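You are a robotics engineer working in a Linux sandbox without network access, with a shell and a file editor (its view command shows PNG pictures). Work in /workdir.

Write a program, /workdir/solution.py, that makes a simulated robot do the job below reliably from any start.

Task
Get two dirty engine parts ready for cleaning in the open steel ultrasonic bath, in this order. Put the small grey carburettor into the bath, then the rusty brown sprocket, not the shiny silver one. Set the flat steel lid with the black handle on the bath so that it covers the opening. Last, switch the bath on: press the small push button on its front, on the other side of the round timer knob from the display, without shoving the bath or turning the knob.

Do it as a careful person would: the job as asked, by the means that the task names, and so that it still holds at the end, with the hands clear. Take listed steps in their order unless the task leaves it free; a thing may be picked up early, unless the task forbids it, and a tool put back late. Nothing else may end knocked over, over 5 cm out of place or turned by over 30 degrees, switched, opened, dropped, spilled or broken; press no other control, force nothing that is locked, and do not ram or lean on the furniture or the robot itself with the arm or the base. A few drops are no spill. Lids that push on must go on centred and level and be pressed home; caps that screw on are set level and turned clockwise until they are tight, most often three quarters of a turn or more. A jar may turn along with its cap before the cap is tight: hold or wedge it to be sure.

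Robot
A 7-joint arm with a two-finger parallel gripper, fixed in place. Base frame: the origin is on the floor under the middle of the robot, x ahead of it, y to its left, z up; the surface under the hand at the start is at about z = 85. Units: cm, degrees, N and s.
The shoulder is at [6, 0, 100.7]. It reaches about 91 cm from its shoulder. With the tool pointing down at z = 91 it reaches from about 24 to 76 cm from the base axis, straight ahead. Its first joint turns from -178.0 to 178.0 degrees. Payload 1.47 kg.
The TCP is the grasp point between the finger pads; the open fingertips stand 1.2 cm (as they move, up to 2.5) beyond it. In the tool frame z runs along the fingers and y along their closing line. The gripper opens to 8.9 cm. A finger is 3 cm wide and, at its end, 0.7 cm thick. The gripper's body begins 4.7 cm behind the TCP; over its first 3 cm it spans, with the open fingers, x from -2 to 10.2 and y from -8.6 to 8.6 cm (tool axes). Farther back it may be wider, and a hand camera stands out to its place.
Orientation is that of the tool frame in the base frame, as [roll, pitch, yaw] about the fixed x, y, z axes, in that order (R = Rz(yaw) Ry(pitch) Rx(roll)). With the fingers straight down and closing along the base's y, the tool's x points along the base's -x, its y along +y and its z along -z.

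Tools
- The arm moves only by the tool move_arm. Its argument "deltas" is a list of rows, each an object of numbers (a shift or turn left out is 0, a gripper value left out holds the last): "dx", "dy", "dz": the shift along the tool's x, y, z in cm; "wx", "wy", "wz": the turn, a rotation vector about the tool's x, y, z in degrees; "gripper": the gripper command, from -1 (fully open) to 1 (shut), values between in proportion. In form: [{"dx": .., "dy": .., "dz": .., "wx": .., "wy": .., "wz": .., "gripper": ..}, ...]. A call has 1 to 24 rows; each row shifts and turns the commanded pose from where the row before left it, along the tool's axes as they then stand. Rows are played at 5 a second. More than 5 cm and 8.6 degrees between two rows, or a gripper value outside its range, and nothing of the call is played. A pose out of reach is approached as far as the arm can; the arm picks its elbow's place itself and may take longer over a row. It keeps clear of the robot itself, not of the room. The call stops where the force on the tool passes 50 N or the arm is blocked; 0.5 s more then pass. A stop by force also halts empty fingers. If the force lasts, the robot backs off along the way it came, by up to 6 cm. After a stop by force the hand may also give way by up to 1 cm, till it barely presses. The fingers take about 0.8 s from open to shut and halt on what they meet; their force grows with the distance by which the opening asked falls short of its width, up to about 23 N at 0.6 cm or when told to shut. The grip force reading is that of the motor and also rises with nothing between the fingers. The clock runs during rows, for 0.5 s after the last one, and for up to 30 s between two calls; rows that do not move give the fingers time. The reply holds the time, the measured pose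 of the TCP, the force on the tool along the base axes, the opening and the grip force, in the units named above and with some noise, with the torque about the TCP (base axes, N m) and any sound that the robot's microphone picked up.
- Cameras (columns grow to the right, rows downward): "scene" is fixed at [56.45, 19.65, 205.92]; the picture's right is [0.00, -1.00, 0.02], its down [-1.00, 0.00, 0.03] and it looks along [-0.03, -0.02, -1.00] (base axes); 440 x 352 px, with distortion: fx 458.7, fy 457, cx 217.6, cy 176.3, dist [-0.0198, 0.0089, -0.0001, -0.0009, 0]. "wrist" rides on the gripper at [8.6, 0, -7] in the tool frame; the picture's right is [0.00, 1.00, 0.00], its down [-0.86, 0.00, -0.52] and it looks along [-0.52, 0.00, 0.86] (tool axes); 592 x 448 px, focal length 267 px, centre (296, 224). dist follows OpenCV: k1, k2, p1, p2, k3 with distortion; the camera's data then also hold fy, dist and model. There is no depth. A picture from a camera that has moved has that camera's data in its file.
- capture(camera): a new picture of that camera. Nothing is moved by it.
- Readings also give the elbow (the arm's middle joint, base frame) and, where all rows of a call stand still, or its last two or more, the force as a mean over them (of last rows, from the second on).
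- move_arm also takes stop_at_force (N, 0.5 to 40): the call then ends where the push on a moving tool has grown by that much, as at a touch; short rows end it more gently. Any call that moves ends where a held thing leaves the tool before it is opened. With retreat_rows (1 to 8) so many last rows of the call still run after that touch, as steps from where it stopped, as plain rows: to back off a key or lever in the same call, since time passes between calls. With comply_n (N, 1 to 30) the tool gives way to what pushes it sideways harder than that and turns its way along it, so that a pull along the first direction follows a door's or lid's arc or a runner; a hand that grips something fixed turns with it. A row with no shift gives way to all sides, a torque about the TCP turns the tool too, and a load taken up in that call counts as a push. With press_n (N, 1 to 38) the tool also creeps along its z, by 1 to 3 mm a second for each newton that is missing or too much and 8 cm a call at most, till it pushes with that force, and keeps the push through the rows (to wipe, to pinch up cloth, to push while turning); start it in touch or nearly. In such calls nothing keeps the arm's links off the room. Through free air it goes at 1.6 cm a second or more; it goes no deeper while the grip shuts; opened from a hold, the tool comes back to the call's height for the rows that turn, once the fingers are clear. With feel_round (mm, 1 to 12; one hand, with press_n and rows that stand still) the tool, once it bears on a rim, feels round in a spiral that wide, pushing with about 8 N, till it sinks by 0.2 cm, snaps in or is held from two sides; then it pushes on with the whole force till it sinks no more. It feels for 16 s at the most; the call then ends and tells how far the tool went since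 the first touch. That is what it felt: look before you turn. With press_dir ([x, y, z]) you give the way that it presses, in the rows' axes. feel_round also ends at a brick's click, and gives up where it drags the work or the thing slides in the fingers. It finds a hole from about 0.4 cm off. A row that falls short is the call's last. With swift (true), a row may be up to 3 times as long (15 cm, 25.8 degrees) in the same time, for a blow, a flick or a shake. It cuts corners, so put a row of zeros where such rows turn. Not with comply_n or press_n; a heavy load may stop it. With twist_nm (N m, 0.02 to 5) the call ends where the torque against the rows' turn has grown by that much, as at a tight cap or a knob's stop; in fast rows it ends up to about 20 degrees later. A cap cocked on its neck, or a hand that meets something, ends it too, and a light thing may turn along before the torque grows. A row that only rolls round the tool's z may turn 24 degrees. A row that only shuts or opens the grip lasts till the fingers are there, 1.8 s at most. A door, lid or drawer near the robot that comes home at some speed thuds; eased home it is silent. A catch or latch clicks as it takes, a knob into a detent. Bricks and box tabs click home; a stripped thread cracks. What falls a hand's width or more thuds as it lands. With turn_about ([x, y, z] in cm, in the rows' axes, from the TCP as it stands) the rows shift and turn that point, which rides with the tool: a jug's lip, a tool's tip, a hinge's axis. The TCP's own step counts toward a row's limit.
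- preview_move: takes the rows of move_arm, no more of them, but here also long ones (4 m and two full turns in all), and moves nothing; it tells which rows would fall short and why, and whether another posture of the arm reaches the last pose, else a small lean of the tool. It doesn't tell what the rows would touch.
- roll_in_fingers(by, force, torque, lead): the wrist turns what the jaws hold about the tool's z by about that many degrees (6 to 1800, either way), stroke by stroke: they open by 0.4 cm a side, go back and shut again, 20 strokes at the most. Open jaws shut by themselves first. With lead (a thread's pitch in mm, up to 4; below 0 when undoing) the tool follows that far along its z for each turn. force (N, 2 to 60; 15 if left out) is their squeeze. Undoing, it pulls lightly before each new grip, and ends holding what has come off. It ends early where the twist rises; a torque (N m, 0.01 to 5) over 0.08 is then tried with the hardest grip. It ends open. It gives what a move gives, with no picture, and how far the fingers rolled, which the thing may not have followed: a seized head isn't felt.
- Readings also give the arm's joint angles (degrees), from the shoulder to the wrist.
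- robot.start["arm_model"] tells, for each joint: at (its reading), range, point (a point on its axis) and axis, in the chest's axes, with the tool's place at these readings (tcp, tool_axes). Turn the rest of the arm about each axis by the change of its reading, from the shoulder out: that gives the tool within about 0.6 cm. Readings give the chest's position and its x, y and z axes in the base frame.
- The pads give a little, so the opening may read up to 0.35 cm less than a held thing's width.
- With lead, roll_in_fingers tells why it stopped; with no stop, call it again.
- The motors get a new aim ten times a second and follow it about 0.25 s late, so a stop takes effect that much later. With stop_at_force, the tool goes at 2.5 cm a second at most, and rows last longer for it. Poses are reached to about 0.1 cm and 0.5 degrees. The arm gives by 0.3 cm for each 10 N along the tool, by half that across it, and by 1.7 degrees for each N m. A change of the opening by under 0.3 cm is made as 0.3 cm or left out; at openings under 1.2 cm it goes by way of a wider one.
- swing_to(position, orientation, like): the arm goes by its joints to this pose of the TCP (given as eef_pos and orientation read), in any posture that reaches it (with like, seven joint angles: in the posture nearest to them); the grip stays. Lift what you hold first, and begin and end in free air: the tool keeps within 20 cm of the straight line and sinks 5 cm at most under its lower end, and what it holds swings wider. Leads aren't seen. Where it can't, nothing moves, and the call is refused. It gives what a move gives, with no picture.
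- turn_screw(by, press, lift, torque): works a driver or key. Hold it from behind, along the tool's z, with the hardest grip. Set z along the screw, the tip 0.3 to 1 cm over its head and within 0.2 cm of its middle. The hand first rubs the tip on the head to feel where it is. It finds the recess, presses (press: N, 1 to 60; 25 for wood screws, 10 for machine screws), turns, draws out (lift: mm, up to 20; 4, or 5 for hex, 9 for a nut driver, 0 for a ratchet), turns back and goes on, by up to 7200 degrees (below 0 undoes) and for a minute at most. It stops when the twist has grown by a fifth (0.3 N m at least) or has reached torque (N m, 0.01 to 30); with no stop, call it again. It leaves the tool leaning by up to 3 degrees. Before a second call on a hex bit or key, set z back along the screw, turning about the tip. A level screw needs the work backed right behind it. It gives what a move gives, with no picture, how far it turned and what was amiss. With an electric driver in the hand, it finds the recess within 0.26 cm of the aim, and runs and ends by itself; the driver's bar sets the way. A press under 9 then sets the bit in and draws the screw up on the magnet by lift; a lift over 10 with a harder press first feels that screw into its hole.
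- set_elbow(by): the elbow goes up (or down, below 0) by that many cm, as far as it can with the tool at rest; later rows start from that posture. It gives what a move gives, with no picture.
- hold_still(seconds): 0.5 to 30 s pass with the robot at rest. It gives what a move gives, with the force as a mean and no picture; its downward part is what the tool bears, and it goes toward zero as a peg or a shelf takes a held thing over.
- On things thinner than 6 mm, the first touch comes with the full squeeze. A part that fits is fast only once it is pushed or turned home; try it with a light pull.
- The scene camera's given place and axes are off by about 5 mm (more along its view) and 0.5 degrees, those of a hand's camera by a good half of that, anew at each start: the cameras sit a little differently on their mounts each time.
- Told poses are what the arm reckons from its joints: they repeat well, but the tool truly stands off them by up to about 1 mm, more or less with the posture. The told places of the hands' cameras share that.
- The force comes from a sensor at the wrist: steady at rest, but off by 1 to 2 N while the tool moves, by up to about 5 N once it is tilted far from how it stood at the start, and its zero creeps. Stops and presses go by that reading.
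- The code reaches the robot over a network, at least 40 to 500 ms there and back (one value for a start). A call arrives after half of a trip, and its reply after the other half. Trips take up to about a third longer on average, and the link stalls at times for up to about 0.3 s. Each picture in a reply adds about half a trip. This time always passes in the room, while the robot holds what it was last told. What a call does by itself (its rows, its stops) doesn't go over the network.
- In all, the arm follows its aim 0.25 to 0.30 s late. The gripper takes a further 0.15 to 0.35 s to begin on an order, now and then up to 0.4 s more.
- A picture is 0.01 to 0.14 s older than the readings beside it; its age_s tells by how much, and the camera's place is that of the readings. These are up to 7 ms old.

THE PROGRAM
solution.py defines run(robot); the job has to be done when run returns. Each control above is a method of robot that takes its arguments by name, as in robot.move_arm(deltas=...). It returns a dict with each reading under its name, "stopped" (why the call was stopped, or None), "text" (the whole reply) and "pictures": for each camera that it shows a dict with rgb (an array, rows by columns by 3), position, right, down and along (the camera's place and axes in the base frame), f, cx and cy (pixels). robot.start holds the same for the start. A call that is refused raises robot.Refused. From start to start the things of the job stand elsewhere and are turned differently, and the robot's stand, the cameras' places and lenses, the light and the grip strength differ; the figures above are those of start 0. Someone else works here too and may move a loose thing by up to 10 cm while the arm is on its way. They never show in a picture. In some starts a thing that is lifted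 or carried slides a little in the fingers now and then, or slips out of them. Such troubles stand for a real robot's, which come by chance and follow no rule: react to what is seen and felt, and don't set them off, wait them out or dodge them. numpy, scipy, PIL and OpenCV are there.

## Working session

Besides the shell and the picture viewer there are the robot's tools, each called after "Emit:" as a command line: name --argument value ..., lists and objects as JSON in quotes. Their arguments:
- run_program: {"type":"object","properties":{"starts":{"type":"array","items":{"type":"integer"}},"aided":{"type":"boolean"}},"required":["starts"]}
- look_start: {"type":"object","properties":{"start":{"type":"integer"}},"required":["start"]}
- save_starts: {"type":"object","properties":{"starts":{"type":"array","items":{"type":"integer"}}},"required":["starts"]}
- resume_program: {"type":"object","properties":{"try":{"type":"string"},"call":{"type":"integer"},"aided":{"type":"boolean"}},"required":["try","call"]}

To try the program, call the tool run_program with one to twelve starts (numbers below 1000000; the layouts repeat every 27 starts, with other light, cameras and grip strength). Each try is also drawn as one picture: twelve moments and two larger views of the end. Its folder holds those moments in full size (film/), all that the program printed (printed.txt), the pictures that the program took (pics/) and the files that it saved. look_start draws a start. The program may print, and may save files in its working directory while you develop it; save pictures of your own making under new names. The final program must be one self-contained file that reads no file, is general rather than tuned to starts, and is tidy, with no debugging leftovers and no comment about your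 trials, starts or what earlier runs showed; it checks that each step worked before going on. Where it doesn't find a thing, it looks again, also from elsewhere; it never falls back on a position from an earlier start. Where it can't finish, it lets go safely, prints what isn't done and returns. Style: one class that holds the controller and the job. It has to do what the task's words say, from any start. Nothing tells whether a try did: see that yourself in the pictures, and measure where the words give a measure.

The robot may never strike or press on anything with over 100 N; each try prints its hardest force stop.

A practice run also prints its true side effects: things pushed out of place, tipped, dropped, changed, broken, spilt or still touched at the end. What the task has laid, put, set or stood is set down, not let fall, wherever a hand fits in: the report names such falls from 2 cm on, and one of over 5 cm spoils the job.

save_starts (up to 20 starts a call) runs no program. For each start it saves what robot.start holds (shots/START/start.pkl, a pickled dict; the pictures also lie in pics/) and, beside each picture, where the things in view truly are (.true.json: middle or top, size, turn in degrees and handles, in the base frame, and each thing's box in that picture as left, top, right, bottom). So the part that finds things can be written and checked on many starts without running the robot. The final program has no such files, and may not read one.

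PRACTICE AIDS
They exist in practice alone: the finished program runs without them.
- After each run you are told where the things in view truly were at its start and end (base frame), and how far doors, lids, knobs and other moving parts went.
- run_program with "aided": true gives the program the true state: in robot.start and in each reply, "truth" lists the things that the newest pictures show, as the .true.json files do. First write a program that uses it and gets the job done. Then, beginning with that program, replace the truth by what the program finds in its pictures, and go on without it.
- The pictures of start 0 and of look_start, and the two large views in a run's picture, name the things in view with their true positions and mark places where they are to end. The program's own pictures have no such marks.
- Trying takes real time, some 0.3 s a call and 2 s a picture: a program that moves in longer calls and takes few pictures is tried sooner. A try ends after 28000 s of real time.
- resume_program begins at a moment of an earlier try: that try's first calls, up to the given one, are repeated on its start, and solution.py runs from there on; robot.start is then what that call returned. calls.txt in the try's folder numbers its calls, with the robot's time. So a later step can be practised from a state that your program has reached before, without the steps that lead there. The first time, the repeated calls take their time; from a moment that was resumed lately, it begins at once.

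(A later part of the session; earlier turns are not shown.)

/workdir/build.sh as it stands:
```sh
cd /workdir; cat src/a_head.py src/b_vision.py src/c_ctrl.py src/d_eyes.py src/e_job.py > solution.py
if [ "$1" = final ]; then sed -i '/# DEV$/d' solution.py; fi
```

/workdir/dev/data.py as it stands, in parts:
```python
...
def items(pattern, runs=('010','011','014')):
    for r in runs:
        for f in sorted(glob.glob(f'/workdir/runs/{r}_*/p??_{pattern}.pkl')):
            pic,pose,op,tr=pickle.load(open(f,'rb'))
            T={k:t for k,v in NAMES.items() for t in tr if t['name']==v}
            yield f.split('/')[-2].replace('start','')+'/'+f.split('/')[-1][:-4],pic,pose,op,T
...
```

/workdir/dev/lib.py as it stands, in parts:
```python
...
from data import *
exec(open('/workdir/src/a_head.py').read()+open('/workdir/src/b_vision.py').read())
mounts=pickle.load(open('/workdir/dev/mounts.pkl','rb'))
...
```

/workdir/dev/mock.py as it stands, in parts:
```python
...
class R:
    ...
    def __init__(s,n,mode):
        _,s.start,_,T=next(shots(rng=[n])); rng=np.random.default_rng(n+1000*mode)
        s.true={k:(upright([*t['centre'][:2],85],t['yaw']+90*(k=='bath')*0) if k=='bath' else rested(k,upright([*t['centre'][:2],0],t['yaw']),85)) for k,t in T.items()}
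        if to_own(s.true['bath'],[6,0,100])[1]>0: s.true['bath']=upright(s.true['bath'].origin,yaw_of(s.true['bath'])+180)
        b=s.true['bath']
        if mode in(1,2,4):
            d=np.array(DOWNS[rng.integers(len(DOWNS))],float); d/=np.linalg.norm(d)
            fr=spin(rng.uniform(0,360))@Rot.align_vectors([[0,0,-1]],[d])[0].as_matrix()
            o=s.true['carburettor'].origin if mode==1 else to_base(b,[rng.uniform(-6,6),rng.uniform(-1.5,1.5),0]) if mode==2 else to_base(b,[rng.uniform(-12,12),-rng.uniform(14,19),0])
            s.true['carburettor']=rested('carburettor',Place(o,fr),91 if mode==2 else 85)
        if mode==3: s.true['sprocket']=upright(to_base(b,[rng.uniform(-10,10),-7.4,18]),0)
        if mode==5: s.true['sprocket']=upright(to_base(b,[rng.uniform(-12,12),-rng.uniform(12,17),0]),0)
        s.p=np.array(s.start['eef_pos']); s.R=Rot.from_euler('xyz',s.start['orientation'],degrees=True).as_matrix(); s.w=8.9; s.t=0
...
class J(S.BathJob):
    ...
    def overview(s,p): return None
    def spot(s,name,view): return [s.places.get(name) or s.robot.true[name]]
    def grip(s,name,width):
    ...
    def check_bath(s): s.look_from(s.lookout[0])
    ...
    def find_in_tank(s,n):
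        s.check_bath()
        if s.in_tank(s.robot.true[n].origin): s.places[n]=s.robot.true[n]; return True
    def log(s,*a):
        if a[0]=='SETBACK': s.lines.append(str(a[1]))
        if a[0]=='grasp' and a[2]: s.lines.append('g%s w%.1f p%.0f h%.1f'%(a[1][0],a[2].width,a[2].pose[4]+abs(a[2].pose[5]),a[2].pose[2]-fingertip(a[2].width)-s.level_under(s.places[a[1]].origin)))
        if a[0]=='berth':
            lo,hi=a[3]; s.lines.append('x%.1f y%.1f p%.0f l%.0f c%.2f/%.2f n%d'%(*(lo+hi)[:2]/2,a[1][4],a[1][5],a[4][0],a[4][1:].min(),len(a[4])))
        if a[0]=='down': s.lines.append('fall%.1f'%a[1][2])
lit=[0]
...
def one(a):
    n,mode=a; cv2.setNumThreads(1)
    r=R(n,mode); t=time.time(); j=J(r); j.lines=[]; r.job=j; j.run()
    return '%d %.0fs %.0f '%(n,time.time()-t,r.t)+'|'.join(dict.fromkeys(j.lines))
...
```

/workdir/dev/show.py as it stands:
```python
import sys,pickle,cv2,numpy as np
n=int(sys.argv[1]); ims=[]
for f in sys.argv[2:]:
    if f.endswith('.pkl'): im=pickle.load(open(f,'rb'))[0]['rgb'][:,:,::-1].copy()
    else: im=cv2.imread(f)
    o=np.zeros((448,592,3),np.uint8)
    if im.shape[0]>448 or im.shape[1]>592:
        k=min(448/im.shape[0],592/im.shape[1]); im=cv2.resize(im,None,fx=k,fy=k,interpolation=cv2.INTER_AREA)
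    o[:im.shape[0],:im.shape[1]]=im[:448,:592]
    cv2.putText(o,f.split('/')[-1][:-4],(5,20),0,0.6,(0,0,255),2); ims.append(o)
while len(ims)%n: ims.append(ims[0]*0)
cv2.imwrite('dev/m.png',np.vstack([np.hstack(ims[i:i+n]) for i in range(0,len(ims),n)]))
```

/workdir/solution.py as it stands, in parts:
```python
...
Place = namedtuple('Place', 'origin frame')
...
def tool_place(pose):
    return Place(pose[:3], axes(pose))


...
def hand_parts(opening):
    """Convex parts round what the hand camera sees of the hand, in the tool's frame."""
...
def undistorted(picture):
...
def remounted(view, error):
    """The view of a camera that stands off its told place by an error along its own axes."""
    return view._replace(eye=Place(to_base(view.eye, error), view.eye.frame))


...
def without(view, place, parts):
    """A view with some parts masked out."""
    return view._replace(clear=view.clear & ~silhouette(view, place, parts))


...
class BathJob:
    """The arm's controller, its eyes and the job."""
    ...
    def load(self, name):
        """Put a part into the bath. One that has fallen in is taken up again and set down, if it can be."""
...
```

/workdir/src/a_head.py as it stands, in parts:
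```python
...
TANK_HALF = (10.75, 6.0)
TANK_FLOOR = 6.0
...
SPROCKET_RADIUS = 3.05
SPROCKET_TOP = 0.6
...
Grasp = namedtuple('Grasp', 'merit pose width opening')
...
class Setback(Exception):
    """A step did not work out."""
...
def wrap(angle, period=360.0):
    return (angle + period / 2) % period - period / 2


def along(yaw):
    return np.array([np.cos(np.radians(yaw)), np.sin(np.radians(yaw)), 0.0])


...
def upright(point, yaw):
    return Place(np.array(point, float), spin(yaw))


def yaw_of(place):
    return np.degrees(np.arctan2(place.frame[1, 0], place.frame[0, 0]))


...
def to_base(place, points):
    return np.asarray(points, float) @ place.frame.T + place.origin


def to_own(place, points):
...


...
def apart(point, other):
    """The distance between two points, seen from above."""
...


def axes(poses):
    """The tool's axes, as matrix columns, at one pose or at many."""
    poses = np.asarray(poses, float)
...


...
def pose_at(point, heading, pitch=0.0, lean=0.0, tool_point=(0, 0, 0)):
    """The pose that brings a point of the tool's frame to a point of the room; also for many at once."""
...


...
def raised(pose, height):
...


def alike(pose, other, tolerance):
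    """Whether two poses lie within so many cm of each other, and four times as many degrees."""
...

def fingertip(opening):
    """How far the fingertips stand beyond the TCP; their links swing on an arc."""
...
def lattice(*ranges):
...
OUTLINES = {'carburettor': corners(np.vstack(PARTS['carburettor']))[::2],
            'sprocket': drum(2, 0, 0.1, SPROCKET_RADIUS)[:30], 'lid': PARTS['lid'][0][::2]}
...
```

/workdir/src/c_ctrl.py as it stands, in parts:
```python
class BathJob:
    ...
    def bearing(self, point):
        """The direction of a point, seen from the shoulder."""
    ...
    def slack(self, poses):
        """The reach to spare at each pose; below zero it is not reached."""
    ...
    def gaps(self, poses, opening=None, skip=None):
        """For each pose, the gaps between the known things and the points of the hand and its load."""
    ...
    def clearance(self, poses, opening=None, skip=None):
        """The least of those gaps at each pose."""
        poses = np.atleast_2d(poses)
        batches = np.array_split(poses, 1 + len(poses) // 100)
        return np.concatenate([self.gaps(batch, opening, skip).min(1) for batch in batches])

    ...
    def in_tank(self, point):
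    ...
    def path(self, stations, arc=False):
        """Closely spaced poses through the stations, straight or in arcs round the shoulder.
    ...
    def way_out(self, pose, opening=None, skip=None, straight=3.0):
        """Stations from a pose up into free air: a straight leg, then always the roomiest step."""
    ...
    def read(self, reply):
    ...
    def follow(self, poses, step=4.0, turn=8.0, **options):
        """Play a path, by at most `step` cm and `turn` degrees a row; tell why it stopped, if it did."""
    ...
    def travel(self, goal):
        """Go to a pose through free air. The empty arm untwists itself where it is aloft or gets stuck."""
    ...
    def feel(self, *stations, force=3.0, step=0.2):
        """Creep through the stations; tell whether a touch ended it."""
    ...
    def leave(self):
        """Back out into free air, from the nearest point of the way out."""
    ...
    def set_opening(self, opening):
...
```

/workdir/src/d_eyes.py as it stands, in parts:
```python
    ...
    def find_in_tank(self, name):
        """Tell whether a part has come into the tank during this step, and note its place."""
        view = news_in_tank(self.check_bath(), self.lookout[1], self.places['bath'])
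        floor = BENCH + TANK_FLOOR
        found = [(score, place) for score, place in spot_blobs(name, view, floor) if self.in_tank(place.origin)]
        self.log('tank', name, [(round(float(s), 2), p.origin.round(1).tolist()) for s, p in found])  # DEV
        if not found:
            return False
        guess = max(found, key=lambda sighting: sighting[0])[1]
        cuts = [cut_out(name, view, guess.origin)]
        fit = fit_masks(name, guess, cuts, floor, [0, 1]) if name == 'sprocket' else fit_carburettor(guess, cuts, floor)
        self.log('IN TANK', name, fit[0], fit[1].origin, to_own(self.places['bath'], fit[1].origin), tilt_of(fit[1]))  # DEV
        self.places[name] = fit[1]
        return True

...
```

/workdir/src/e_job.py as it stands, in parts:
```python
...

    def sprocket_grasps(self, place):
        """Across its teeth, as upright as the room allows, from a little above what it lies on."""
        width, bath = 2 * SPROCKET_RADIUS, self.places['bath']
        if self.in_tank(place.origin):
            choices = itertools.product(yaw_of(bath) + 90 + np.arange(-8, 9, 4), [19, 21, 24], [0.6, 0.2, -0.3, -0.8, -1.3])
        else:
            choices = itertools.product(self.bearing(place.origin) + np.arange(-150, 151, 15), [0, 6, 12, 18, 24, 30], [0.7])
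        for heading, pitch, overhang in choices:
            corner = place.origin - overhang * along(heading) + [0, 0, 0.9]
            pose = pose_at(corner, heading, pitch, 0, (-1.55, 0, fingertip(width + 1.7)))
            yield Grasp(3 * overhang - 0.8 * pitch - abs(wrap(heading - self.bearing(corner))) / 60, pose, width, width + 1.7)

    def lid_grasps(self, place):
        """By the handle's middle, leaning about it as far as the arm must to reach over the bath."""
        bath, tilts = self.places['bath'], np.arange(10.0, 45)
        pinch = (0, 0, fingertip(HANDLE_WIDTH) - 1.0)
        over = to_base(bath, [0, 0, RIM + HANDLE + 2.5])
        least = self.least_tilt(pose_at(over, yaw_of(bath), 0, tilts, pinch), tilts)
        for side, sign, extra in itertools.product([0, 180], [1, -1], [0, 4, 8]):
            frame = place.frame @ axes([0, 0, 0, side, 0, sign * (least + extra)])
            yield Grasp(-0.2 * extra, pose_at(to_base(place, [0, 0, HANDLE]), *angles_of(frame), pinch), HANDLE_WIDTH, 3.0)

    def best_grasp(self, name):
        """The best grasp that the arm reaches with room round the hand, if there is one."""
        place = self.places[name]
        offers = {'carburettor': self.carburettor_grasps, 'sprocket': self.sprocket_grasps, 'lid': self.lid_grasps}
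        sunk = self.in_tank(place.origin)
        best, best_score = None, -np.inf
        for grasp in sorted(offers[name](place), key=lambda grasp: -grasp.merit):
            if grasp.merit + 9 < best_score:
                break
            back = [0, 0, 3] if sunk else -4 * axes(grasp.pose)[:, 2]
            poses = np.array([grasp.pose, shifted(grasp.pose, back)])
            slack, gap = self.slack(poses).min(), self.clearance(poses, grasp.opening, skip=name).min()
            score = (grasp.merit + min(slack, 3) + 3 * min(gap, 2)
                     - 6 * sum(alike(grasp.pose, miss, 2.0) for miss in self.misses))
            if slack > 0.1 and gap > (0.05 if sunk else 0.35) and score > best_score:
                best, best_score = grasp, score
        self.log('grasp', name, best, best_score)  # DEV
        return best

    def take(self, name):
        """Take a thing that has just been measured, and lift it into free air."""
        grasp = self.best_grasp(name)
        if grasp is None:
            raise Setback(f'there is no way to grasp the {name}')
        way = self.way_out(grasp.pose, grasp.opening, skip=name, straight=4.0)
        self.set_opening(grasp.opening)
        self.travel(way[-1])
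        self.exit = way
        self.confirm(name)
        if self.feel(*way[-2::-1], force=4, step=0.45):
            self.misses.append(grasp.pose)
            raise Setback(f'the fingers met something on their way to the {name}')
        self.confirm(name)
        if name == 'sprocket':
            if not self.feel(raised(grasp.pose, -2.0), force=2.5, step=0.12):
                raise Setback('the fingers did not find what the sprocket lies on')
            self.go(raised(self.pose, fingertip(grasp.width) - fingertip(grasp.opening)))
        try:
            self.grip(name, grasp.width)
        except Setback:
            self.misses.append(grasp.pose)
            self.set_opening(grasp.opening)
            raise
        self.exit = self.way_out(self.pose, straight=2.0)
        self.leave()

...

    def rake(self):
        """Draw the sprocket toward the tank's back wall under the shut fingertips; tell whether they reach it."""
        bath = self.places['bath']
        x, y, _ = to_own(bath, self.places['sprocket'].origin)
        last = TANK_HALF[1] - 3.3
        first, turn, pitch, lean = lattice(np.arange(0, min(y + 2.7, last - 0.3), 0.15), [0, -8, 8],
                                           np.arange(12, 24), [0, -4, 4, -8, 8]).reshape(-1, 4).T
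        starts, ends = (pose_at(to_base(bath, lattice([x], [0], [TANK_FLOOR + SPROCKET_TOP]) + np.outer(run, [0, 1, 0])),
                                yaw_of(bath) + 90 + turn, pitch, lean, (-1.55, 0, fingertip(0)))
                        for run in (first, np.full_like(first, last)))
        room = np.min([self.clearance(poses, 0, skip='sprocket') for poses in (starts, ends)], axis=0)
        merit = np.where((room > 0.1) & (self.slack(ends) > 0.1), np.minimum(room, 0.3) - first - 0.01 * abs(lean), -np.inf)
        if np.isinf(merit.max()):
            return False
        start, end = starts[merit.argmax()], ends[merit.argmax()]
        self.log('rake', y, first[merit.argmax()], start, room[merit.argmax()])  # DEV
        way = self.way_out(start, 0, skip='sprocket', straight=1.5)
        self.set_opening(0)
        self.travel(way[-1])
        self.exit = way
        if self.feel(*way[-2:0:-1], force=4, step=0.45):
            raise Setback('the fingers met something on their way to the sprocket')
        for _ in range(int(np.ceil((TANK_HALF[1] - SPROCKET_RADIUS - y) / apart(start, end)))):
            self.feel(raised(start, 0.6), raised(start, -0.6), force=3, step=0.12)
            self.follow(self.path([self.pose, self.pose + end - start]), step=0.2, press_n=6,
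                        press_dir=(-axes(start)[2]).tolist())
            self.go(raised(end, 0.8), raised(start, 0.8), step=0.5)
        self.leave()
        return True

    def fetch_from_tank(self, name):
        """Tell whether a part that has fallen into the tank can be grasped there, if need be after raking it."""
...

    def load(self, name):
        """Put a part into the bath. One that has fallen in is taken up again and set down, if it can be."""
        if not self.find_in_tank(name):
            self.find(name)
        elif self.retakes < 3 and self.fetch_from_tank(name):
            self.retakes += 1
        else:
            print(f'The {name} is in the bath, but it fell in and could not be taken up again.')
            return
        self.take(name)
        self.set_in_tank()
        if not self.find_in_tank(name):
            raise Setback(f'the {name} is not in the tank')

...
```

Emit:
run_program --starts '[7,1,4,8,9,10]'

```text
start 7: the program ran to its end; ended at 231 s after 91 calls; force stops 0; side effects: none; picture: runs/025_start7/film.png
truly, at the start (base frame, cm): carburettor middle [53.6, -1.9, 89.3], turned 14.0 degrees; ultrasonic bath middle [77.2, 6.0, 94.0], turned -90.0 degrees; worn drive sprocket middle [47.1, 9.5, 85.3], turned -63.0 degrees; bath lid middle [51.2, 34.6, 86.6], turned -60.0 degrees
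truly, at the end (base frame, cm): ultrasonic bath middle [77.2, 6.0, 94.0], turned -90.0 degrees; bath lid middle [77.2, 6.5, 104.6], turned 90.0 degrees; ultrasonic bath timer knob middle [67.6, 2.6, 88.2], turned to 0.0 degrees (shut 0.0, open 270.0); microfibre cloth middle [57.8, -24.0, 85.3], its own corners [[46.4, -12.2, 85.3], [45.9, -34.6, 85.3], [68.5, -35.3, 85.5], [69.0, -12.9, 85.4]], 100% lying open
truly, parts that move: ultrasonic bath timer knob turns from 0 (shut) to 270 (open) degrees: 0 at the start, 0 to 0 on the way, 0 at the end; ultrasonic bath power button slides from 0 (shut) to 2 (open) mm: -0 at the start, -0 to -0 on the way, -0 at the end
37.4 the carburettor slipped out of the fingers

start 1: the program ran to its end; ended at 308 s after 107 calls; force stops 0; side effects: none; picture: runs/025_start1/film.png
truly, at the start (base frame, cm): carburettor middle [48.4, 17.3, 89.3], turned -165.0 degrees; ultrasonic bath middle [77.2, 11.0, 94.0], turned -90.0 degrees; worn drive sprocket middle [39.7, 2.9, 85.3], turned 13.0 degrees; bath lid middle [49.4, 53.1, 86.6], turned 124.0 degrees
truly, at the end (base frame, cm): ultrasonic bath middle [77.2, 11.0, 94.0], turned -90.0 degrees; bath lid middle [77.4, 10.7, 104.6], turned 90.0 degrees; ultrasonic bath timer knob middle [67.6, 7.6, 88.2], turned to 0.0 degrees (shut 0.0, open 270.0); microfibre cloth middle [57.8, -19.0, 85.3], its own corners [[46.4, -7.2, 85.3], [45.9, -29.6, 85.3], [68.5, -30.3, 85.5], [69.0, -7.9, 85.4]], 100% lying open
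truly, parts that move: ultrasonic bath timer knob turns from 0 (shut) to 270 (open) degrees: 0 at the start, 0 to 0 on the way, 0 at the end; ultrasonic bath power button slides from 0 (shut) to 2 (open) mm: -0 at the start, -0 to -0 on the way, -0 at the end
46.2 the carburettor slipped out of the fingers
128.9 the sprocket is no longer where it was

start 4: the program ran to its end; ended at 195 s after 77 calls; force stops 0; side effects: none; picture: runs/025_start4/film.png
truly, at the start (base frame, cm): carburettor middle [57.5, -3.2, 89.3], turned 32.0 degrees; ultrasonic bath middle [76.4, 3.9, 94.0], turned -85.0 degrees; worn drive sprocket middle [43.1, -2.3, 85.3], turned -1.0 degrees; bath lid middle [47.0, 41.0, 86.6], turned -118.0 degrees
truly, at the end (base frame, cm): ultrasonic bath middle [76.4, 3.9, 94.0], turned -85.0 degrees; bath lid middle [76.6, 3.7, 104.6], turned 94.0 degrees; ultrasonic bath timer knob middle [67.1, -0.3, 88.2], turned to 0.0 degrees (shut 0.0, open 270.0); microfibre cloth middle [57.8, -24.0, 85.3], its own corners [[46.4, -12.2, 85.3], [45.9, -34.6, 85.3], [68.5, -35.3, 85.5], [69.0, -12.9, 85.4]], 100% lying open; sponge middle [73.9, -19.0, 86.6]
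truly, parts that move: ultrasonic bath timer knob turns from 0 (shut) to 270 (open) degrees: 0 at the start, 0 to 0 on the way, 0 at the end; ultrasonic bath power button slides from 0 (shut) to 2 (open) mm: -0 at the start, -0 to -0 on the way, -0 at the end

start 8: the program ran to its end; ended at 203 s after 80 calls; force stops 0; side effects: none; picture: runs/025_start8/film.png
truly, at the start (base frame, cm): carburettor middle [38.4, 7.7, 89.3], turned -113.0 degrees; ultrasonic bath middle [75.1, 9.6, 94.0], turned -84.0 degrees; worn drive sprocket middle [52.9, 4.1, 85.3], turned 170.0 degrees; bath lid middle [46.7, 30.4, 86.6], turned 110.0 degrees
truly, at the end (base frame, cm): ultrasonic bath middle [75.1, 9.6, 94.0], turned -84.0 degrees; bath lid middle [75.4, 9.6, 104.6], turned -84.0 degrees; ultrasonic bath timer knob middle [65.8, 5.3, 88.2], turned to 0.0 degrees (shut 0.0, open 270.0); microfibre cloth middle [57.8, -19.0, 85.3], its own corners [[46.4, -7.2, 85.3], [45.9, -29.6, 85.3], [68.5, -30.3, 85.5], [69.0, -7.9, 85.4]], 100% lying open; sponge middle [73.9, -14.0, 86.6]
truly, parts that move: ultrasonic bath timer knob turns from 0 (shut) to 270 (open) degrees: 0 at the start, 0 to 0 on the way, 0 at the end; ultrasonic bath power button slides from 0 (shut) to 2 (open) mm: -0 at the start, -0 to -0 on the way, -0 at the end

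start 9: the program ran to its end; ended at 249 s after 87 calls; force stops 0; side effects: none; picture: runs/025_start9/film.png
truly, at the start (base frame, cm): carburettor middle [39.9, 20.2, 89.3], turned -125.0 degrees; ultrasonic bath middle [77.2, 11.0, 94.0], turned -90.0 degrees; worn drive sprocket middle [52.2, 4.0, 85.3], turned 128.0 degrees; bath lid middle [45.3, 48.2, 86.6], turned 40.0 degrees
truly, at the end (base frame, cm): ultrasonic bath middle [77.2, 11.0, 94.0], turned -90.0 degrees; bath lid middle [77.2, 10.8, 104.6], turned -90.0 degrees; ultrasonic bath timer knob middle [67.6, 7.6, 88.2], turned to 0.0 degrees (shut 0.0, open 270.0); microfibre cloth middle [57.8, -19.0, 85.3], its own corners [[46.4, -7.2, 85.3], [45.9, -29.6, 85.3], [68.5, -30.3, 85.5], [69.0, -7.9, 85.4]], 100% lying open
truly, parts that move: ultrasonic bath timer knob turns from 0 (shut) to 270 (open) degrees: 0 at the start, 0 to 0 on the way, 0 at the end; ultrasonic bath power button slides from 0 (shut) to 2 (open) mm: -0 at the start, -0 to -0 on the way, -0 at the end
145.3 the lid is no longer where it was

start 10: the program ran to its end; ended at 215 s after 89 calls; force stops 0; side effects: none; picture: runs/025_start10/film.png
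truly, at the start (base frame, cm): carburettor middle [45.8, 16.8, 89.3], turned 32.0 degrees; ultrasonic bath middle [74.8, 11.6, 94.0], turned -87.0 degrees; worn drive sprocket middle [49.2, 2.2, 85.3], turned -10.0 degrees; bath lid middle [55.6, 43.5, 86.6], turned -102.0 degrees
truly, at the end (base frame, cm): ultrasonic bath middle [74.8, 11.6, 94.0], turned -87.0 degrees; bath lid middle [74.8, 11.6, 104.6], turned -87.0 degrees; ultrasonic bath timer knob middle [65.3, 7.8, 88.2], turned to 0.0 degrees (shut 0.0, open 270.0); microfibre cloth middle [57.8, -19.0, 85.3], its own corners [[46.4, -7.2, 85.3], [45.9, -29.6, 85.3], [68.5, -30.3, 85.5], [69.0, -7.9, 85.4]], 100% lying open
truly, parts that move: ultrasonic bath timer knob turns from 0 (shut) to 270 (open) degrees: 0 at the start, 0 to 0 on the way, 0 at the end; ultrasonic bath power button slides from 0 (shut) to 2 (open) mm: -0 at the start, -0 to -0 on the way, -0 at the end
132.3 the lid slipped out of the fingers
```

```bash
cd /workdir && cat > dev/resume.sh <<'E'
# dev/resume.sh STATE_PKL LOOKOUT_PKL 'python body using job'   -> solution.py with a resume harness
cd /workdir; sh build.sh
cat >> solution.py <<EOF


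def run(robot):
    import pickle
    first = pickle.load(open('/workdir/shots/0/start.pkl', 'rb'))
    for key in ('chest position', 'arm_model'):
        robot.start.setdefault(key, first[key])
    job = BathJob(robot)
    state = pickle.load(open('/workdir/runs/$1', 'rb'))[3]
    job.mount, job.places = state['mount'], {k: Place(*v) for k, v in state['places'].items()}
    pic, pose, opening, _ = pickle.load(open('/workdir/runs/$2', 'rb'))
    job.lookout = pose, without(remounted(undistorted(pic), job.mount), tool_place(pose), hand_parts(opening))
    $3
EOF
E
ls runs/024_start7 | grep pkl | head -13; grep -n capture runs/024_start7/calls.txt | head -12
sh dev/resume.sh 024_start7/p11_look_from_check_bath.pkl 024_start7/p07_look_from_close_in.pkl "print(job.attempt(job.load, 'sprocket', tries=2))"
```

```text
p01_look_from_close_in.pkl
p02_look_from_close_in.pkl
p03_look_from_measure_part.pkl
p04_confirm_take.pkl
p05_confirm_take.pkl
p06_look_from_check_bath.pkl
p07_look_from_close_in.pkl
p08_look_from_close_in.pkl
p09_confirm_take.pkl
p10_confirm_take.pkl
p11_look_from_check_bath.pkl
p12_look_from_close_in.pkl
p13_confirm_take.pkl
3:3 17.6 s capture
5:5 22.6 s capture
7:7 27.1 s capture
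10:10 32.4 s capture
12:12 36.0 s capture
23:23 65.4 s capture
25:25 69.7 s capture
27:27 74.6 s capture
30:30 78.7 s capture
32:32 82.2 s capture
40:40 100.6 s capture
42:42 106.4 s capture
```

Emit:
resume_program --try "024_start7" --call 39

```text
start 7: the program ran to its end; ended at 137 s after 15 calls; force stops 0; side effects: old sprocket was dropped, not set down; worn drive sprocket was let fall 15 cm into its place; picture: runs/026_start7/film.png
truly, at the start (base frame, cm): carburettor middle [53.6, -1.9, 89.3], turned 14.0 degrees; ultrasonic bath middle [77.2, 6.0, 94.0], turned -90.0 degrees; worn drive sprocket middle [47.1, 9.5, 85.3], turned -63.0 degrees; bath lid middle [51.2, 34.6, 86.6], turned -60.0 degrees
truly, at the end (base frame, cm): ultrasonic bath middle [77.2, 6.0, 94.0], turned -90.0 degrees; bath lid middle [51.2, 34.6, 86.6], turned -60.0 degrees; ultrasonic bath plug middle [93.8, 27.0, 99.0], turned -90.0 degrees; ultrasonic bath cord middle [87.6, 24.8, 88.9]; sponge middle [73.9, -19.0, 86.6]; nut middle [83.5, -19.0, 85.8], turned -90.0 degrees; parts bin middle [85.5, -23.5, 91.2], turned 0.0 degrees; nut middle [87.0, -21.5, 85.8], turned -67.0 degrees; 10 mm socket middle [78.5, 36.5, 86.3], turned 80.0 degrees
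truly, parts that move: ultrasonic bath timer knob turns from 0 (shut) to 270 (open) degrees: 0 at the start, 0 to 0 on the way, 0 at the end
The sprocket is in the bath, but it fell in and could not be taken up again.
None
```

```bash
cd /workdir && cut -c1-220 runs/026_start7/log.txt; python dev/show.py 3 runs/026_start7/p*.pkl
```

```text
pic 1 look_from_check_bath
tank sprocket [(0.49, [78.0, 6.5, 91.0])]
IN TANK sprocket 0.84 [77.85  6.35 91.  ] [-0.3   0.76  6.  ] 0.0
rake 0.76 0.6 [78.7   6.35 94.3   0.05 12.    0.  ] 0.16
opening 0.0 0.0 14.8 [0.2, 0.0, -0.5] [ 70.93   5.55 117.45   4.8   19.6    0.2 ]
play [ 77.2    6.35 109.3    0.05  21.     0.  ] -> [ 77.24   6.33 109.36   0.1   21.1    0.  ] [0.0, 0.0, -0.3] 0.0 [ 2. 36.  6. 53. -7. 70.  8.]   105.1
play [ 78.2    6.35 102.39   0.05  16.19   0.  ] -> [ 78.2    6.35 102.47  -0.3   16.3    0.3 ] [0.0, 0.3, -0.2] 0.0 [ 2. 42.  6. 52. -6. 70.  8.]   109.0
play [78.7   6.35 95.8   0.05 12.    0.  ] -> [78.63  6.33 95.76  0.3  12.   -0.2 ] [-0.2, 0.0, 0.4] 0.0 [ 2. 48.  6. 51. -6. 69.  7.]   112.7
play [78.7   6.35 93.7   0.05 12.    0.  ] -> [78.78  6.32 94.22 -0.2  12.   -0.1 ] [0.0, 0.0, 1.1] 0.0 [ 2. 49.  6. 53. -6. 66.  8.] stopped in row 17: the force on the tool changed by as much   116.9
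play [80.88  6.32 94.22 -0.2  12.   -0.1 ] -> [80.86  6.3  94.12 -0.3  12.1  -0.1 ] [-1.8, -0.5, 6.1] 0.0 [ 4. 59.  5. 34. -6. 74.  7.]   119.8
play [78.7   6.35 95.1   0.05 12.    0.  ] -> [78.76  6.35 94.55  0.3  11.9  -0.2 ] [-0.1, 0.2, 0.5] 0.0 [ 2. 49.  6. 52. -6. 67.  7.]   121.9
play [78.7   6.35 93.7   0.05 12.    0.  ] -> [78.72  6.43 94.24  0.2  12.    0.3 ] [-0.3, 0.1, 1.1] 0.0 [ 2. 48.  6. 54. -6. 66.  7.] stopped in row 13: the force on the tool changed by as much   125.0
play [80.82  6.43 94.24  0.2  12.    0.3 ] -> [80.8   6.41 94.14  0.2  12.1   0.3 ] [-1.0, 0.7, 5.6] 0.0 [ 3. 59.  6. 35. -6. 74.  6.]   127.9
play [78.7   6.35 95.1   0.05 12.    0.  ] -> [78.67  6.31 94.71 -0.3  11.7  -0.2 ] [0.0, 0.2, 0.5] 0.0 [ 3. 49.  6. 52. -6. 68.  8.]   130.0
play [ 77.2    6.35 109.3    0.05  21.     0.  ] -> [ 77.21   6.35 109.26   0.2   21.     0.1 ] [0.0, 0.1, -0.4] 0.0 [ 3. 36.  6. 53. -6. 70.  7.]   133.3
play [ 70.97   5.53 117.49   4.6   19.7    0.3 ] -> [ 70.96   5.48 117.52   4.6   19.9    0.4 ] [0.0, 0.0, -0.4] 0.0 [ 0. 25.  7. 56. -3. 79.  2.]   135.2
opening 8.9 8.88 0.1 [0.2, 0.0, -0.4] [ 70.97   5.48 117.49   4.6   19.8    0.4 ]
pic 2 look_from_check_bath
tank sprocket [(0.48, [80.0, 6.5, 91.0])]
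IN TANK sprocket 0.85 [80.3  6.5 91. ] [-0.46  3.19  6.  ] 0.0
grasp sprocket None -inf
```

View /workdir/dev/m.png

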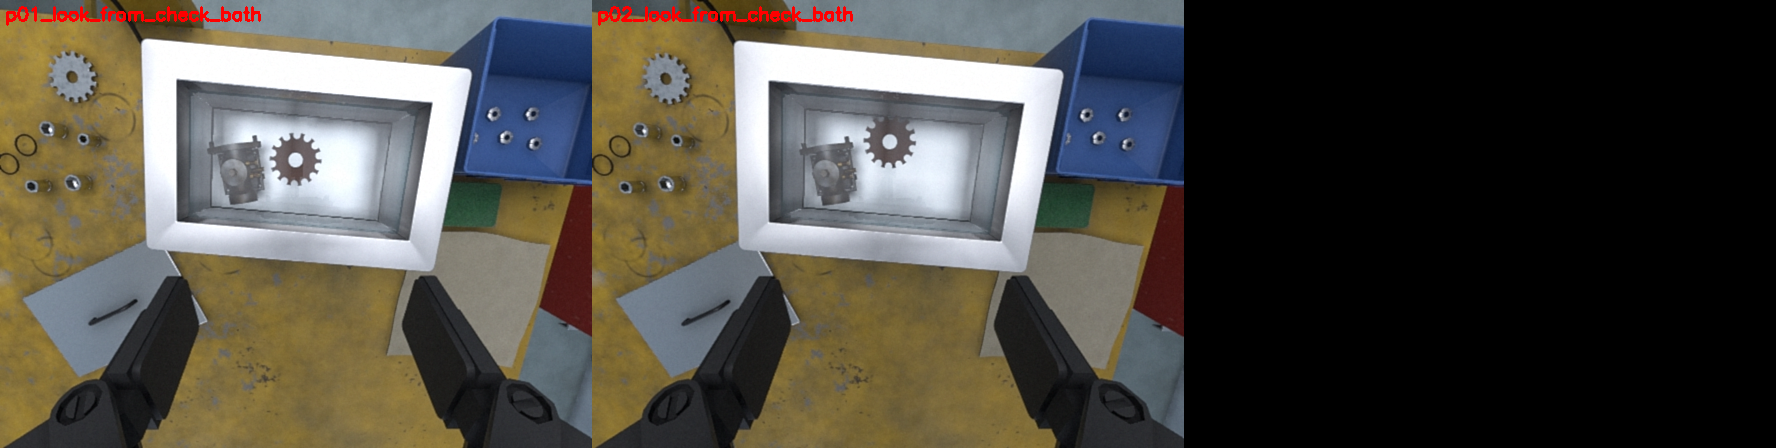

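```bash
cd /workdir && cat > dev/ed.py <<'E'
H,V,C,D,J=['/workdir/src/'+n for n in ('a_head.py','b_vision.py','c_ctrl.py','d_eyes.py','e_job.py')]
def sub(p,a,b):
    s=open(p).read(); assert s.count(a)==1,(p,a,s.count(a)); open(p,'w').write(s.replace(a,b))
def between(p,a,b,new):
    s=open(p).read(); i=s.index(a); j=s.index(b,i); open(p,'w').write(s[:i]+new+s[j:])
E
cd dev && python - <<'E'
from ed import *
between(J,'    def rake(self):','    def load(self, name):','''    def rake(self, goal):
        """Draw the sprocket toward a point of the tank's floor, under the shut fingertips; tell whether they can."""
        bath = self.places['bath']
        middle = to_own(bath, self.places['sprocket'].origin) + [0, 0, SPROCKET_TOP]
        spots = lattice(np.arange(-2, 2.1), np.arange(-2.5, 2.8, 0.2), [0])
        spots = spots[(apart(spots, [0, 0]) < 2.8) & (middle[1] + spots[:, 1] > 0)]
        strokes = np.tile([*(goal - middle)[:2], 0], (len(spots), 1))
        strokes[:, 1] = np.minimum(strokes[:, 1], TANK_HALF[1] - 3.3 - middle[1] - spots[:, 1])
        merit = 2 * strokes[:, 1] - 0.3 * apart(spots, 0.4 * strokes)
        index, turn, pitch, lean = lattice(np.flatnonzero(strokes[:, 1] > -0.5), [0, -8, 8], range(12, 24), [0, -8, 8]).T
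        index = index.astype(int)
        starts, ends = (pose_at(to_base(bath, middle + points[index]), yaw_of(bath) + 90 + turn, pitch, lean,
                                (-1.55, 0, fingertip(0))) for points in (spots, spots + strokes))
        room = np.minimum(self.slack(starts), self.slack(ends))
        for poses in (starts, ends, (starts + ends) / 2):
            room[room > 0.1] = np.minimum(room[room > 0.1], self.clearance(poses[room > 0.1], 0, skip='sprocket'))
        if not np.any(room > 0.1):
            return False
        best = np.argmax(np.where(room > 0.1, merit[index] + 2 * np.minimum(room, 0.4) - 0.03 * abs(lean), -np.inf))
        start, end = starts[best], ends[best]
        self.log('rake', middle, goal, spots[index[best]], strokes[index[best]], start, room[best])  # DEV
        way = self.way_out(start, 0, skip='sprocket', straight=1.0)
        self.set_opening(0)
        self.travel(way[-1])
        self.exit = way
        if self.feel(*way[-2:0:-1], force=4, step=0.45):
            raise Setback('the fingers met something on their way to the sprocket')
        if self.feel(start, raised(start, -0.8), force=3, step=0.12):
            self.exit = self.way_out(end, 0, skip='sprocket', straight=1.5)
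            self.follow(self.path([self.pose, self.pose + end - start]), step=0.25, press_n=6,
                        press_dir=(-axes(start)[2]).tolist())
        self.leave()
        return True

    def bring_within_grasp(self, name):
        """Tell whether a part in the tank can be grasped there; the sprocket is raked to the back wall for it."""
        if name == 'sprocket':
            bath = self.places['bath']
            goals = lattice(np.arange(-3, 3.1, 0.75), [TANK_HALF[1] - SPROCKET_RADIUS], [TANK_FLOOR])
            merits = [grasp.merit if grasp else -np.inf for grasp in
                      (self.best_grasp(name, upright(to_base(bath, goal), 0)) for goal in goals)]
            for _ in range(6 * np.isfinite(max(merits))):
                grasp = self.best_grasp(name, self.places[name])
                if grasp and grasp.merit > max(merits) - 3 or not self.rake(goals[np.argmax(merits)]):
                    break
                self.find_in_tank(name)
        return self.best_grasp(name, self.places[name]) is not None

''')
sub(J,'self.fetch_from_tank(name)','self.bring_within_grasp(name)')
sub(J,'''    def best_grasp(self, name):
        """The best grasp that the arm reaches with room round the hand, if there is one."""
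        place = self.places[name]
''','''    def best_grasp(self, name, place):
        """The best grasp of a thing at a place that the arm reaches with room round the hand, if there is one."""
''')
sub(J,"best, best_score = grasp, score","best, best_score = grasp._replace(merit=score), score")
sub(J,"        grasp = self.best_grasp(name)\n","        grasp = self.best_grasp(name, self.places[name])\n")
sub(D,'''        self.places[name] = fit[1]
''','''        bath, place = self.places['bath'], fit[1]
        outline = to_own(bath, to_base(place, OUTLINES[name]))[:, :2]
        excess = np.maximum(outline.max(0) - TANK_HALF, 0) + np.minimum(outline.min(0) + TANK_HALF, 0)
        self.places[name] = Place(place.origin - bath.frame[:, :2] @ excess, place.frame)
''')
sub(C,"np.concatenate([self.gaps(batch, opening, skip).min(1) for batch in batches])","np.concatenate([self.gaps(batch, opening, skip).min(1) for batch in batches if len(batch)] + [[]])")
E
cd ..; sh build.sh
python - <<'E'
s=open('/workdir/dev/mock.py').read()
s=s.replace("        if mode==5:","        if mode==6: s.true['sprocket']=upright(to_base(b,[-np.sign(-to_own(b,[6,0,0])[0])*rng.uniform(-0.5,6),rng.uniform(-2.9,2.9),6]),0); s.y0=to_own(b,s.true['sprocket'].origin)[:2].round(1)\n        if mode==5:")
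s=s.replace("        if a[0]=='down'","        if a[0]=='rake': s.lines.append('rake%.1f,%.1f p%.0f'%(*a[4][:2],a[5][4])); s.robot.true['sprocket']=upright(to_base(s.places['bath'],a[1]+a[4]-[0,0,.6]),0)\n        if a[0]=='down'")
s=s.replace("if a[0]=='grasp' and a[2]:","if a[0]=='grasp' and a[2] and sys._getframe(2).f_code.co_name=='take':")
s=s.replace("j=J(r); j.lines=[];","j=J(r); j.lines=[str(getattr(r,'y0',''))]; S.print=lambda *a: j.lines.append(str(a[0])[-22:] if isinstance(a[0],str) else '');")
s=s.replace("        s.check_bath()\n        if s.in_tank","        s.check_bath()\n        if s.in_tank")
s=s.replace("    def spot(s,name,view): return [s.places.get(name) or s.robot.true[name]]","    def spot(s,name,view): return [] if s.in_tank(s.robot.true[name].origin) and name!='bath' else [s.places.get(name) or s.robot.true[name]]")
open('/workdir/dev/mock.py','w').write(s)
E
export OPENBLAS_NUM_THREADS=1; python dev/mock.py 6 | sed -E 's/gc w[^|]*\|[^|]*\|[^|]*\|//; s/\|gl.*//' | cut -c1-220
```

```text
0 7s 129 [3.5 2.8]|rake-1.3,0.2 p18|gs w6.1 p19 h0.9|x2.3 y1.4 p14 l0 c0.42/0.64 n11
1 7s 125 [4.9 1.6]|rake-3.4,1.4 p14|gs w6.1 p19 h0.9|x2.3 y1.4 p14 l0 c0.37/0.62 n11
2 7s 142 [ 3.7 -0.5]|rake-1.5,1.3 p16|rake0.0,1.2 p16|gs w6.1 p19 h0.9|x2.3 y1.4 p16 l0 c0.48/0.67 n11
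3 6s 131 [0.8 0.5]|rake0.7,1.3 p16|gs w6.1 p19 h0.9|x2.3 y1.4 p16 l0 c0.50/0.67 n11
4 6s 138 [-0.8 -1.5]|rake-1.4,2.1 p12|rake0.0,2.0 p12|gs w6.1 p19 h0.9|x-1.5 y1.4 p12 l0 c0.47/0.96 n11
5 3s 81 [ 3.9 -2.4]|not be taken up again.
6 3s 82 [4.1 2.8]|not be taken up again.
7 5s 138 [ 5.3 -0.7]|rake-3.0,2.1 p12|rake0.0,1.6 p13|gs w6.1 p19 h0.9|x2.3 y1.4 p14 l0 c0.44/0.65 n11
8 6s 148 [ 2.8 -2. ]|rake-0.5,2.0 p12|rake0.0,2.0 p12|gs w6.1 p19 h0.9|x1.5 y1.4 p14 l0 c0.50/1.07 n11
9 4s 123 [1.2 0.2]|rake0.3,2.0 p13|gs w6.1 p19 h0.9|x2.3 y1.4 p14 l0 c0.46/0.77 n11
10 6s 119 [2.7 1.9]|rake-0.5,1.0 p14|gs w6.1 p19 h0.9|x2.3 y1.4 p14 l0 c0.44/0.64 n11
11 3s 77 [5.1 0.4]|not be taken up again.
12 5s 124 [4.2 1. ]|rake-2.7,1.4 p16|gs w6.1 p19 h0.9|x2.3 y1.4 p15 l0 c0.44/0.67 n11
13 6s 124 [2.7 1.6]|rake-1.2,1.4 p14|gs w6.1 p19 h0.9|x2.3 y1.4 p14 l0 c0.37/0.62 n11
14 3s 73 [-6.   2.7]|not be taken up again.
15 3s 77 [5.3 0.8]|not be taken up again.
16 3s 77 [ 2.2 -0.4]|not be taken up again.
17 4s 131 [5.2 1.4]|rake-3.7,1.6 p14|gs w6.1 p19 h0.9|x2.3 y1.4 p14 l0 c0.37/0.62 n11
18 3s 77 [-2.3 -2.4]|not be taken up again.
19 3s 77 [ 1.  -2.2]|not be taken up again.
20 7s 160 [ 2.3 -0.9]|rake-0.8,1.3 p16|rake0.0,1.2 p16|rake-0.0,1.2 p16|gs w6.1 p19 h0.9|x1.5 y1.4 p14 l0 c0.44/0.64 n11
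21 3s 83 [ 0.7 -1.9]|not be taken up again.
22 4s 125 [4.5 2.5]|rake-3.0,0.4 p18|gs w6.1 p19 h0.9|x2.3 y1.4 p14 l0 c0.37/0.53 n11
23 5s 118 [-2.4  2.2]|gs w6.1 p19 h0.9|x-1.5 y1.4 p15 l0 c0.50/0.83 n11
24 3s 80 [1.1 1.8]|not be taken up again.
25 4s 114 [1.2 2.8]|gs w6.1 p19 h0.9|x2.3 y1.4 p14 l0 c0.44/0.64 n11
26 3s 79 [ 0.9 -2.6]|not be taken up again.
```

```bash
cd /workdir/dev && python - <<'E'
from ed import *
between(J,'    def sprocket_grasps','    def lid_grasps','''    def sprocket_grasps(self, place):
        """Across its teeth, as upright as the room allows, with the fingers' near corners just over what it lies on."""
        width, sunk = 2 * SPROCKET_RADIUS, self.in_tank(place.origin)
        if sunk:
            choices = lattice(yaw_of(self.places['bath']) + np.arange(82, 99, 4), range(17, 24), [0.7, 0.45, 0.2, 0, -0.2])
        else:
            choices = lattice(self.bearing(place.origin) + np.arange(-150, 151, 15), range(0, 31, 6), [0.7])
        for heading, pitch, overhang in choices:
            corner = place.origin - overhang * along(heading) + [0, 0, 0.15 if sunk else 0.5]
            pose = pose_at(corner, heading, pitch, 0, (-1.55, 0, fingertip(width)))
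            merit = 3 * overhang - (0.1 if sunk else 0.8) * pitch - abs(wrap(heading - self.bearing(corner))) / 60
            yield Grasp(merit, pose, width, width + (1.3 if sunk else 1.7))

''')
sub(J,'''            back = [0, 0, 3] if sunk else -4 * axes(grasp.pose)[:, 2]''','''            back = [0, 0, 0.5] if sunk else -4 * axes(grasp.pose)[:, 2]''')
sub(J,"if slack > 0.1 and gap > (0.05 if sunk else 0.35)","if slack > 0 and gap > (0.03 if sunk else 0.35)")
sub(J,'''        way = self.way_out(grasp.pose, grasp.opening, skip=name, straight=4.0)
''','''        sunk = self.in_tank(self.places[name].origin)
        way = self.way_out(grasp.pose, grasp.opening, skip=name, straight=2.0 if sunk else 4.0)
''')
sub(J,'''        if self.feel(*way[-2::-1], force=4, step=0.45):
            self.misses''','''        if self.feel(*way[-2::-1], force=4, step=0.25 if sunk else 0.45) and not alike(self.pose, grasp.pose, 0.3):
            self.misses''')
sub(J,"        if name == 'sprocket':\n            if not self.feel","        if name == 'sprocket' and not sunk:\n            if not self.feel")
E
cd ..; sh build.sh; export OPENBLAS_NUM_THREADS=1; python dev/mock.py 6 | sed -E 's/gc w[^|]*\|[^|]*\|[^|]*\|//; s/\|gl.*//' | cut -c1-220
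```

```text
0 8s 135 [3.5 2.8]|rake-1.3,0.2 p18|gs w6.1 p17 h0.5|x2.3 y2.8 p16 l0 c0.15/0.15 n11
1 7s 130 [4.9 1.6]|rake-2.7,1.4 p14|gs w6.1 p18 h0.5|x2.3 y2.8 p18 l0 c0.15/0.15 n11
2 8s 146 [ 3.7 -0.5]|rake-2.2,1.3 p16|rake-0.0,1.2 p16|gs w6.1 p18 h0.5|x2.3 y1.4 p15 l0 c0.40/0.67 n11
3 8s 152 [0.8 0.5]|rake0.7,1.3 p16|rake-0.0,1.2 p16|gs w6.1 p19 h0.5|x2.3 y1.4 p12 l0 c0.31/0.59 n11|fall0.1
4 8s 142 [-0.8 -1.5]|rake-1.4,2.1 p12|rake0.0,2.0 p12|gs w6.1 p17 h0.5|x-2.3 y1.4 p14 l0 c0.28/0.54 n11|fall0.1
5 4s 81 [ 3.9 -2.4]|not be taken up again.
6 4s 82 [4.1 2.8]|not be taken up again.
7 7s 144 [ 5.3 -0.7]|rake-3.0,2.1 p12|rake0.0,1.6 p13|gs w6.1 p17 h0.5|x2.3 y2.8 p16 l0 c0.15/0.15 n11
8 8s 152 [ 2.8 -2. ]|rake-0.5,2.0 p12|rake0.0,2.0 p12|gs w6.1 p17 h0.5|x2.3 y1.4 p15 l0 c0.36/0.65 n11|fall0.1
9 7s 127 [1.2 0.2]|rake1.1,2.0 p13|gs w6.1 p18 h0.5|x2.3 y1.4 p14 l0 c0.32/0.67 n11|fall0.1
10 7s 125 [2.7 1.9]|rake-0.5,1.0 p14|gs w6.1 p17 h0.5|x2.3 y2.8 p16 l0 c0.15/0.15 n11
11 3s 77 [5.1 0.4]|not be taken up again.
12 5s 127 [4.2 1. ]|rake-2.0,1.4 p16|gs w6.1 p18 h0.5|x2.3 y1.4 p14 l0 c0.32/0.56 n11|fall0.1
13 6s 130 [2.7 1.6]|rake-0.5,1.4 p14|gs w6.1 p18 h0.5|x2.3 y2.8 p18 l0 c0.15/0.15 n11
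14 4s 73 [-6.   2.7]|not be taken up again.
15 3s 77 [5.3 0.8]|not be taken up again.
16 3s 77 [ 2.2 -0.4]|not be taken up again.
17 6s 136 [5.2 1.4]|rake-3.0,1.6 p14|gs w6.1 p18 h0.5|x2.3 y2.8 p18 l0 c0.15/0.15 n11
18 3s 77 [-2.3 -2.4]|not be taken up again.
19 3s 77 [ 1.  -2.2]|not be taken up again.
20 7s 166 [ 2.3 -0.9]|rake-0.1,1.3 p16|rake0.0,1.2 p16|gs w6.1 p18 h0.5|x2.3 y2.8 p18 l0 c0.15/0.15 n11
21 3s 83 [ 0.7 -1.9]|not be taken up again.
22 5s 129 [4.5 2.5]|rake-2.3,0.4 p18|gs w6.1 p19 h0.5|x2.3 y2.8 p18 l0 c0.15/0.15 n11
23 5s 123 [-2.4  2.2]|gs w6.1 p18 h0.5|x-2.3 y1.4 p14 l0 c0.32/0.67 n11|fall0.1
24 5s 132 [1.1 1.8]|rake0.4,0.2 p20|gs w6.1 p19 h0.5|x2.3 y2.8 p21 l0 c0.11/0.11 n11
25 5s 119 [1.2 2.8]|gs w6.1 p18 h0.5|x2.3 y2.8 p18 l0 c0.15/0.15 n11
26 2s 79 [ 0.9 -2.6]|not be taken up again.
```

```bash
cd /workdir/dev && cat > t18.py <<'E'
from mock import *
for n in (5,6,14,16,11):
    r=R(n,0); j=J(r); j.lines=[]; r.job=j; j.places={'bath':r.true['bath']}
    b=r.true['bath']
    print(n,to_own(b,j.shoulder).round(1))
    for x in (-2.25,0,2.25):
        pl=upright(to_base(b,[x,2.95,6]),0)
        G=list(j.sprocket_grasps(pl)); P=np.array([g.pose for g in G])
        s=j.slack(P); c=j.clearance(P,7.4); k=np.argmax(np.minimum(s,c)); print('  ',x,P[k,3:].round(0)-[round(yaw_of(b))+90,0,0],s[k].round(2),c[k].round(2), ' best slack with room',s[c>0].max().round(2))
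E
OPENBLAS_NUM_THREADS=1 python t18.py
```

```text
5 [ 14.6 -74.7  15.7]
   -2.25 [ 4. 23.  0.] -0.15 -0.19  best slack with room -0.45
   0 [ 0. 23.  0.] 0.04 0.09  best slack with room 0.04
   2.25 [ 0. 22.  0.] 0.22 0.09  best slack with room 0.46
6 [ 20.3 -72.9  15.7]
   -2.25 [ 0. 23.  0.] -0.07 -0.11  best slack with room -0.25
   0 [ 0. 22.  0.] 0.18 0.09  best slack with room 0.41
   2.25 [ 0. 21.  0.] 0.35 0.27  best slack with room 1.02
14 [ -3.9 -73.5  15.7]
   -2.25 [ 0. 19.  0.] 1.35 0.27  best slack with room 2.74
   0 [ 0. 19.  0.] 1.26 0.36  best slack with room 2.65
   2.25 [ 0. 19.  0.] 1.11 0.27  best slack with room 2.49
16 [  6.  -76.2  15.7]
   -2.25 [ 0. 23.  0.] -0.16 -0.11  best slack with room -0.36
   0 [ 0. 23.  0.] 0.06 -0.11  best slack with room -0.14
   2.25 [ 0. 23.  0.] 0.02 0.09  best slack with room 0.02
11 [ 11.  -76.2  15.7]
   -2.25 [ 4. 23.  0.] -0.39 -0.47  best slack with room -1.1
   0 [ 0. 23.  0.] -0.34 -0.31  best slack with room -0.73
   2.25 [ 4. 23.  0.] -0.18 -0.19  best slack with room -0.43
```

```bash
cd /workdir/dev && python - <<'E'
from ed import *
sub(J,"TANK_HALF[1] - 3.3 - middle[1] - spots[:, 1])","TANK_HALF[1] - 3.15 - middle[1] - spots[:, 1])")
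sub(J,"        for poses in (starts, ends, (starts + ends) / 2):\n            room[room > 0.1] = np.minimum(room[room > 0.1], self.clearance(poses[room > 0.1], 0, skip='sprocket'))\n        if not np.any(room > 0.1):","        for poses in (starts, ends, (starts + ends) / 2):\n            room[room > 0] = np.minimum(room[room > 0], self.clearance(poses[room > 0], 0, skip='sprocket'))\n        if not np.any(room > 0):")
sub(J,"np.where(room > 0.1, merit[index] + 2 * np.minimum(room, 0.4)","np.where(room > 0, merit[index] + 4 * np.minimum(room, 0.3)")
E
cd ..; sh build.sh; cd dev; cat > t18.py <<'E'
from mock import *
import mock
def log(s,*a):
    if a[0] in('grasp','rake','SETBACK'): print(a[0],a[1], a[2].merit if a[0]=='grasp' and a[2] else '')
J.log=log
for n in (6,14):
    r=R(n,6); j=J(r); j.lines=[]; r.job=j; j.run(); print(to_own(j.places['bath'],j.places['carburettor'].origin))
E
OPENBLAS_NUM_THREADS=1 python t18.py
```

```text
grasp carburettor 14.46250110782824
grasp sprocket 
grasp sprocket 
grasp sprocket 
grasp sprocket 
grasp sprocket 
grasp sprocket 
grasp sprocket 
grasp sprocket 
grasp sprocket 
grasp sprocket 
The sprocket is in the bath, but it fell in and could not be taken up again.
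grasp lid 9.0
[-5.85244842 -1.09580902 10.06456971]
grasp carburettor 3.5914067374808467
grasp sprocket 
grasp sprocket 
grasp sprocket 
grasp sprocket 
grasp sprocket 
grasp sprocket -0.10081371582213317
grasp sprocket -1.3049536307111647
grasp sprocket 
grasp sprocket 
grasp sprocket 
grasp sprocket 
The sprocket is in the bath, but it fell in and could not be taken up again.
grasp lid 9.0
[ 5.2056672  -0.64318307  9.78814567]
```

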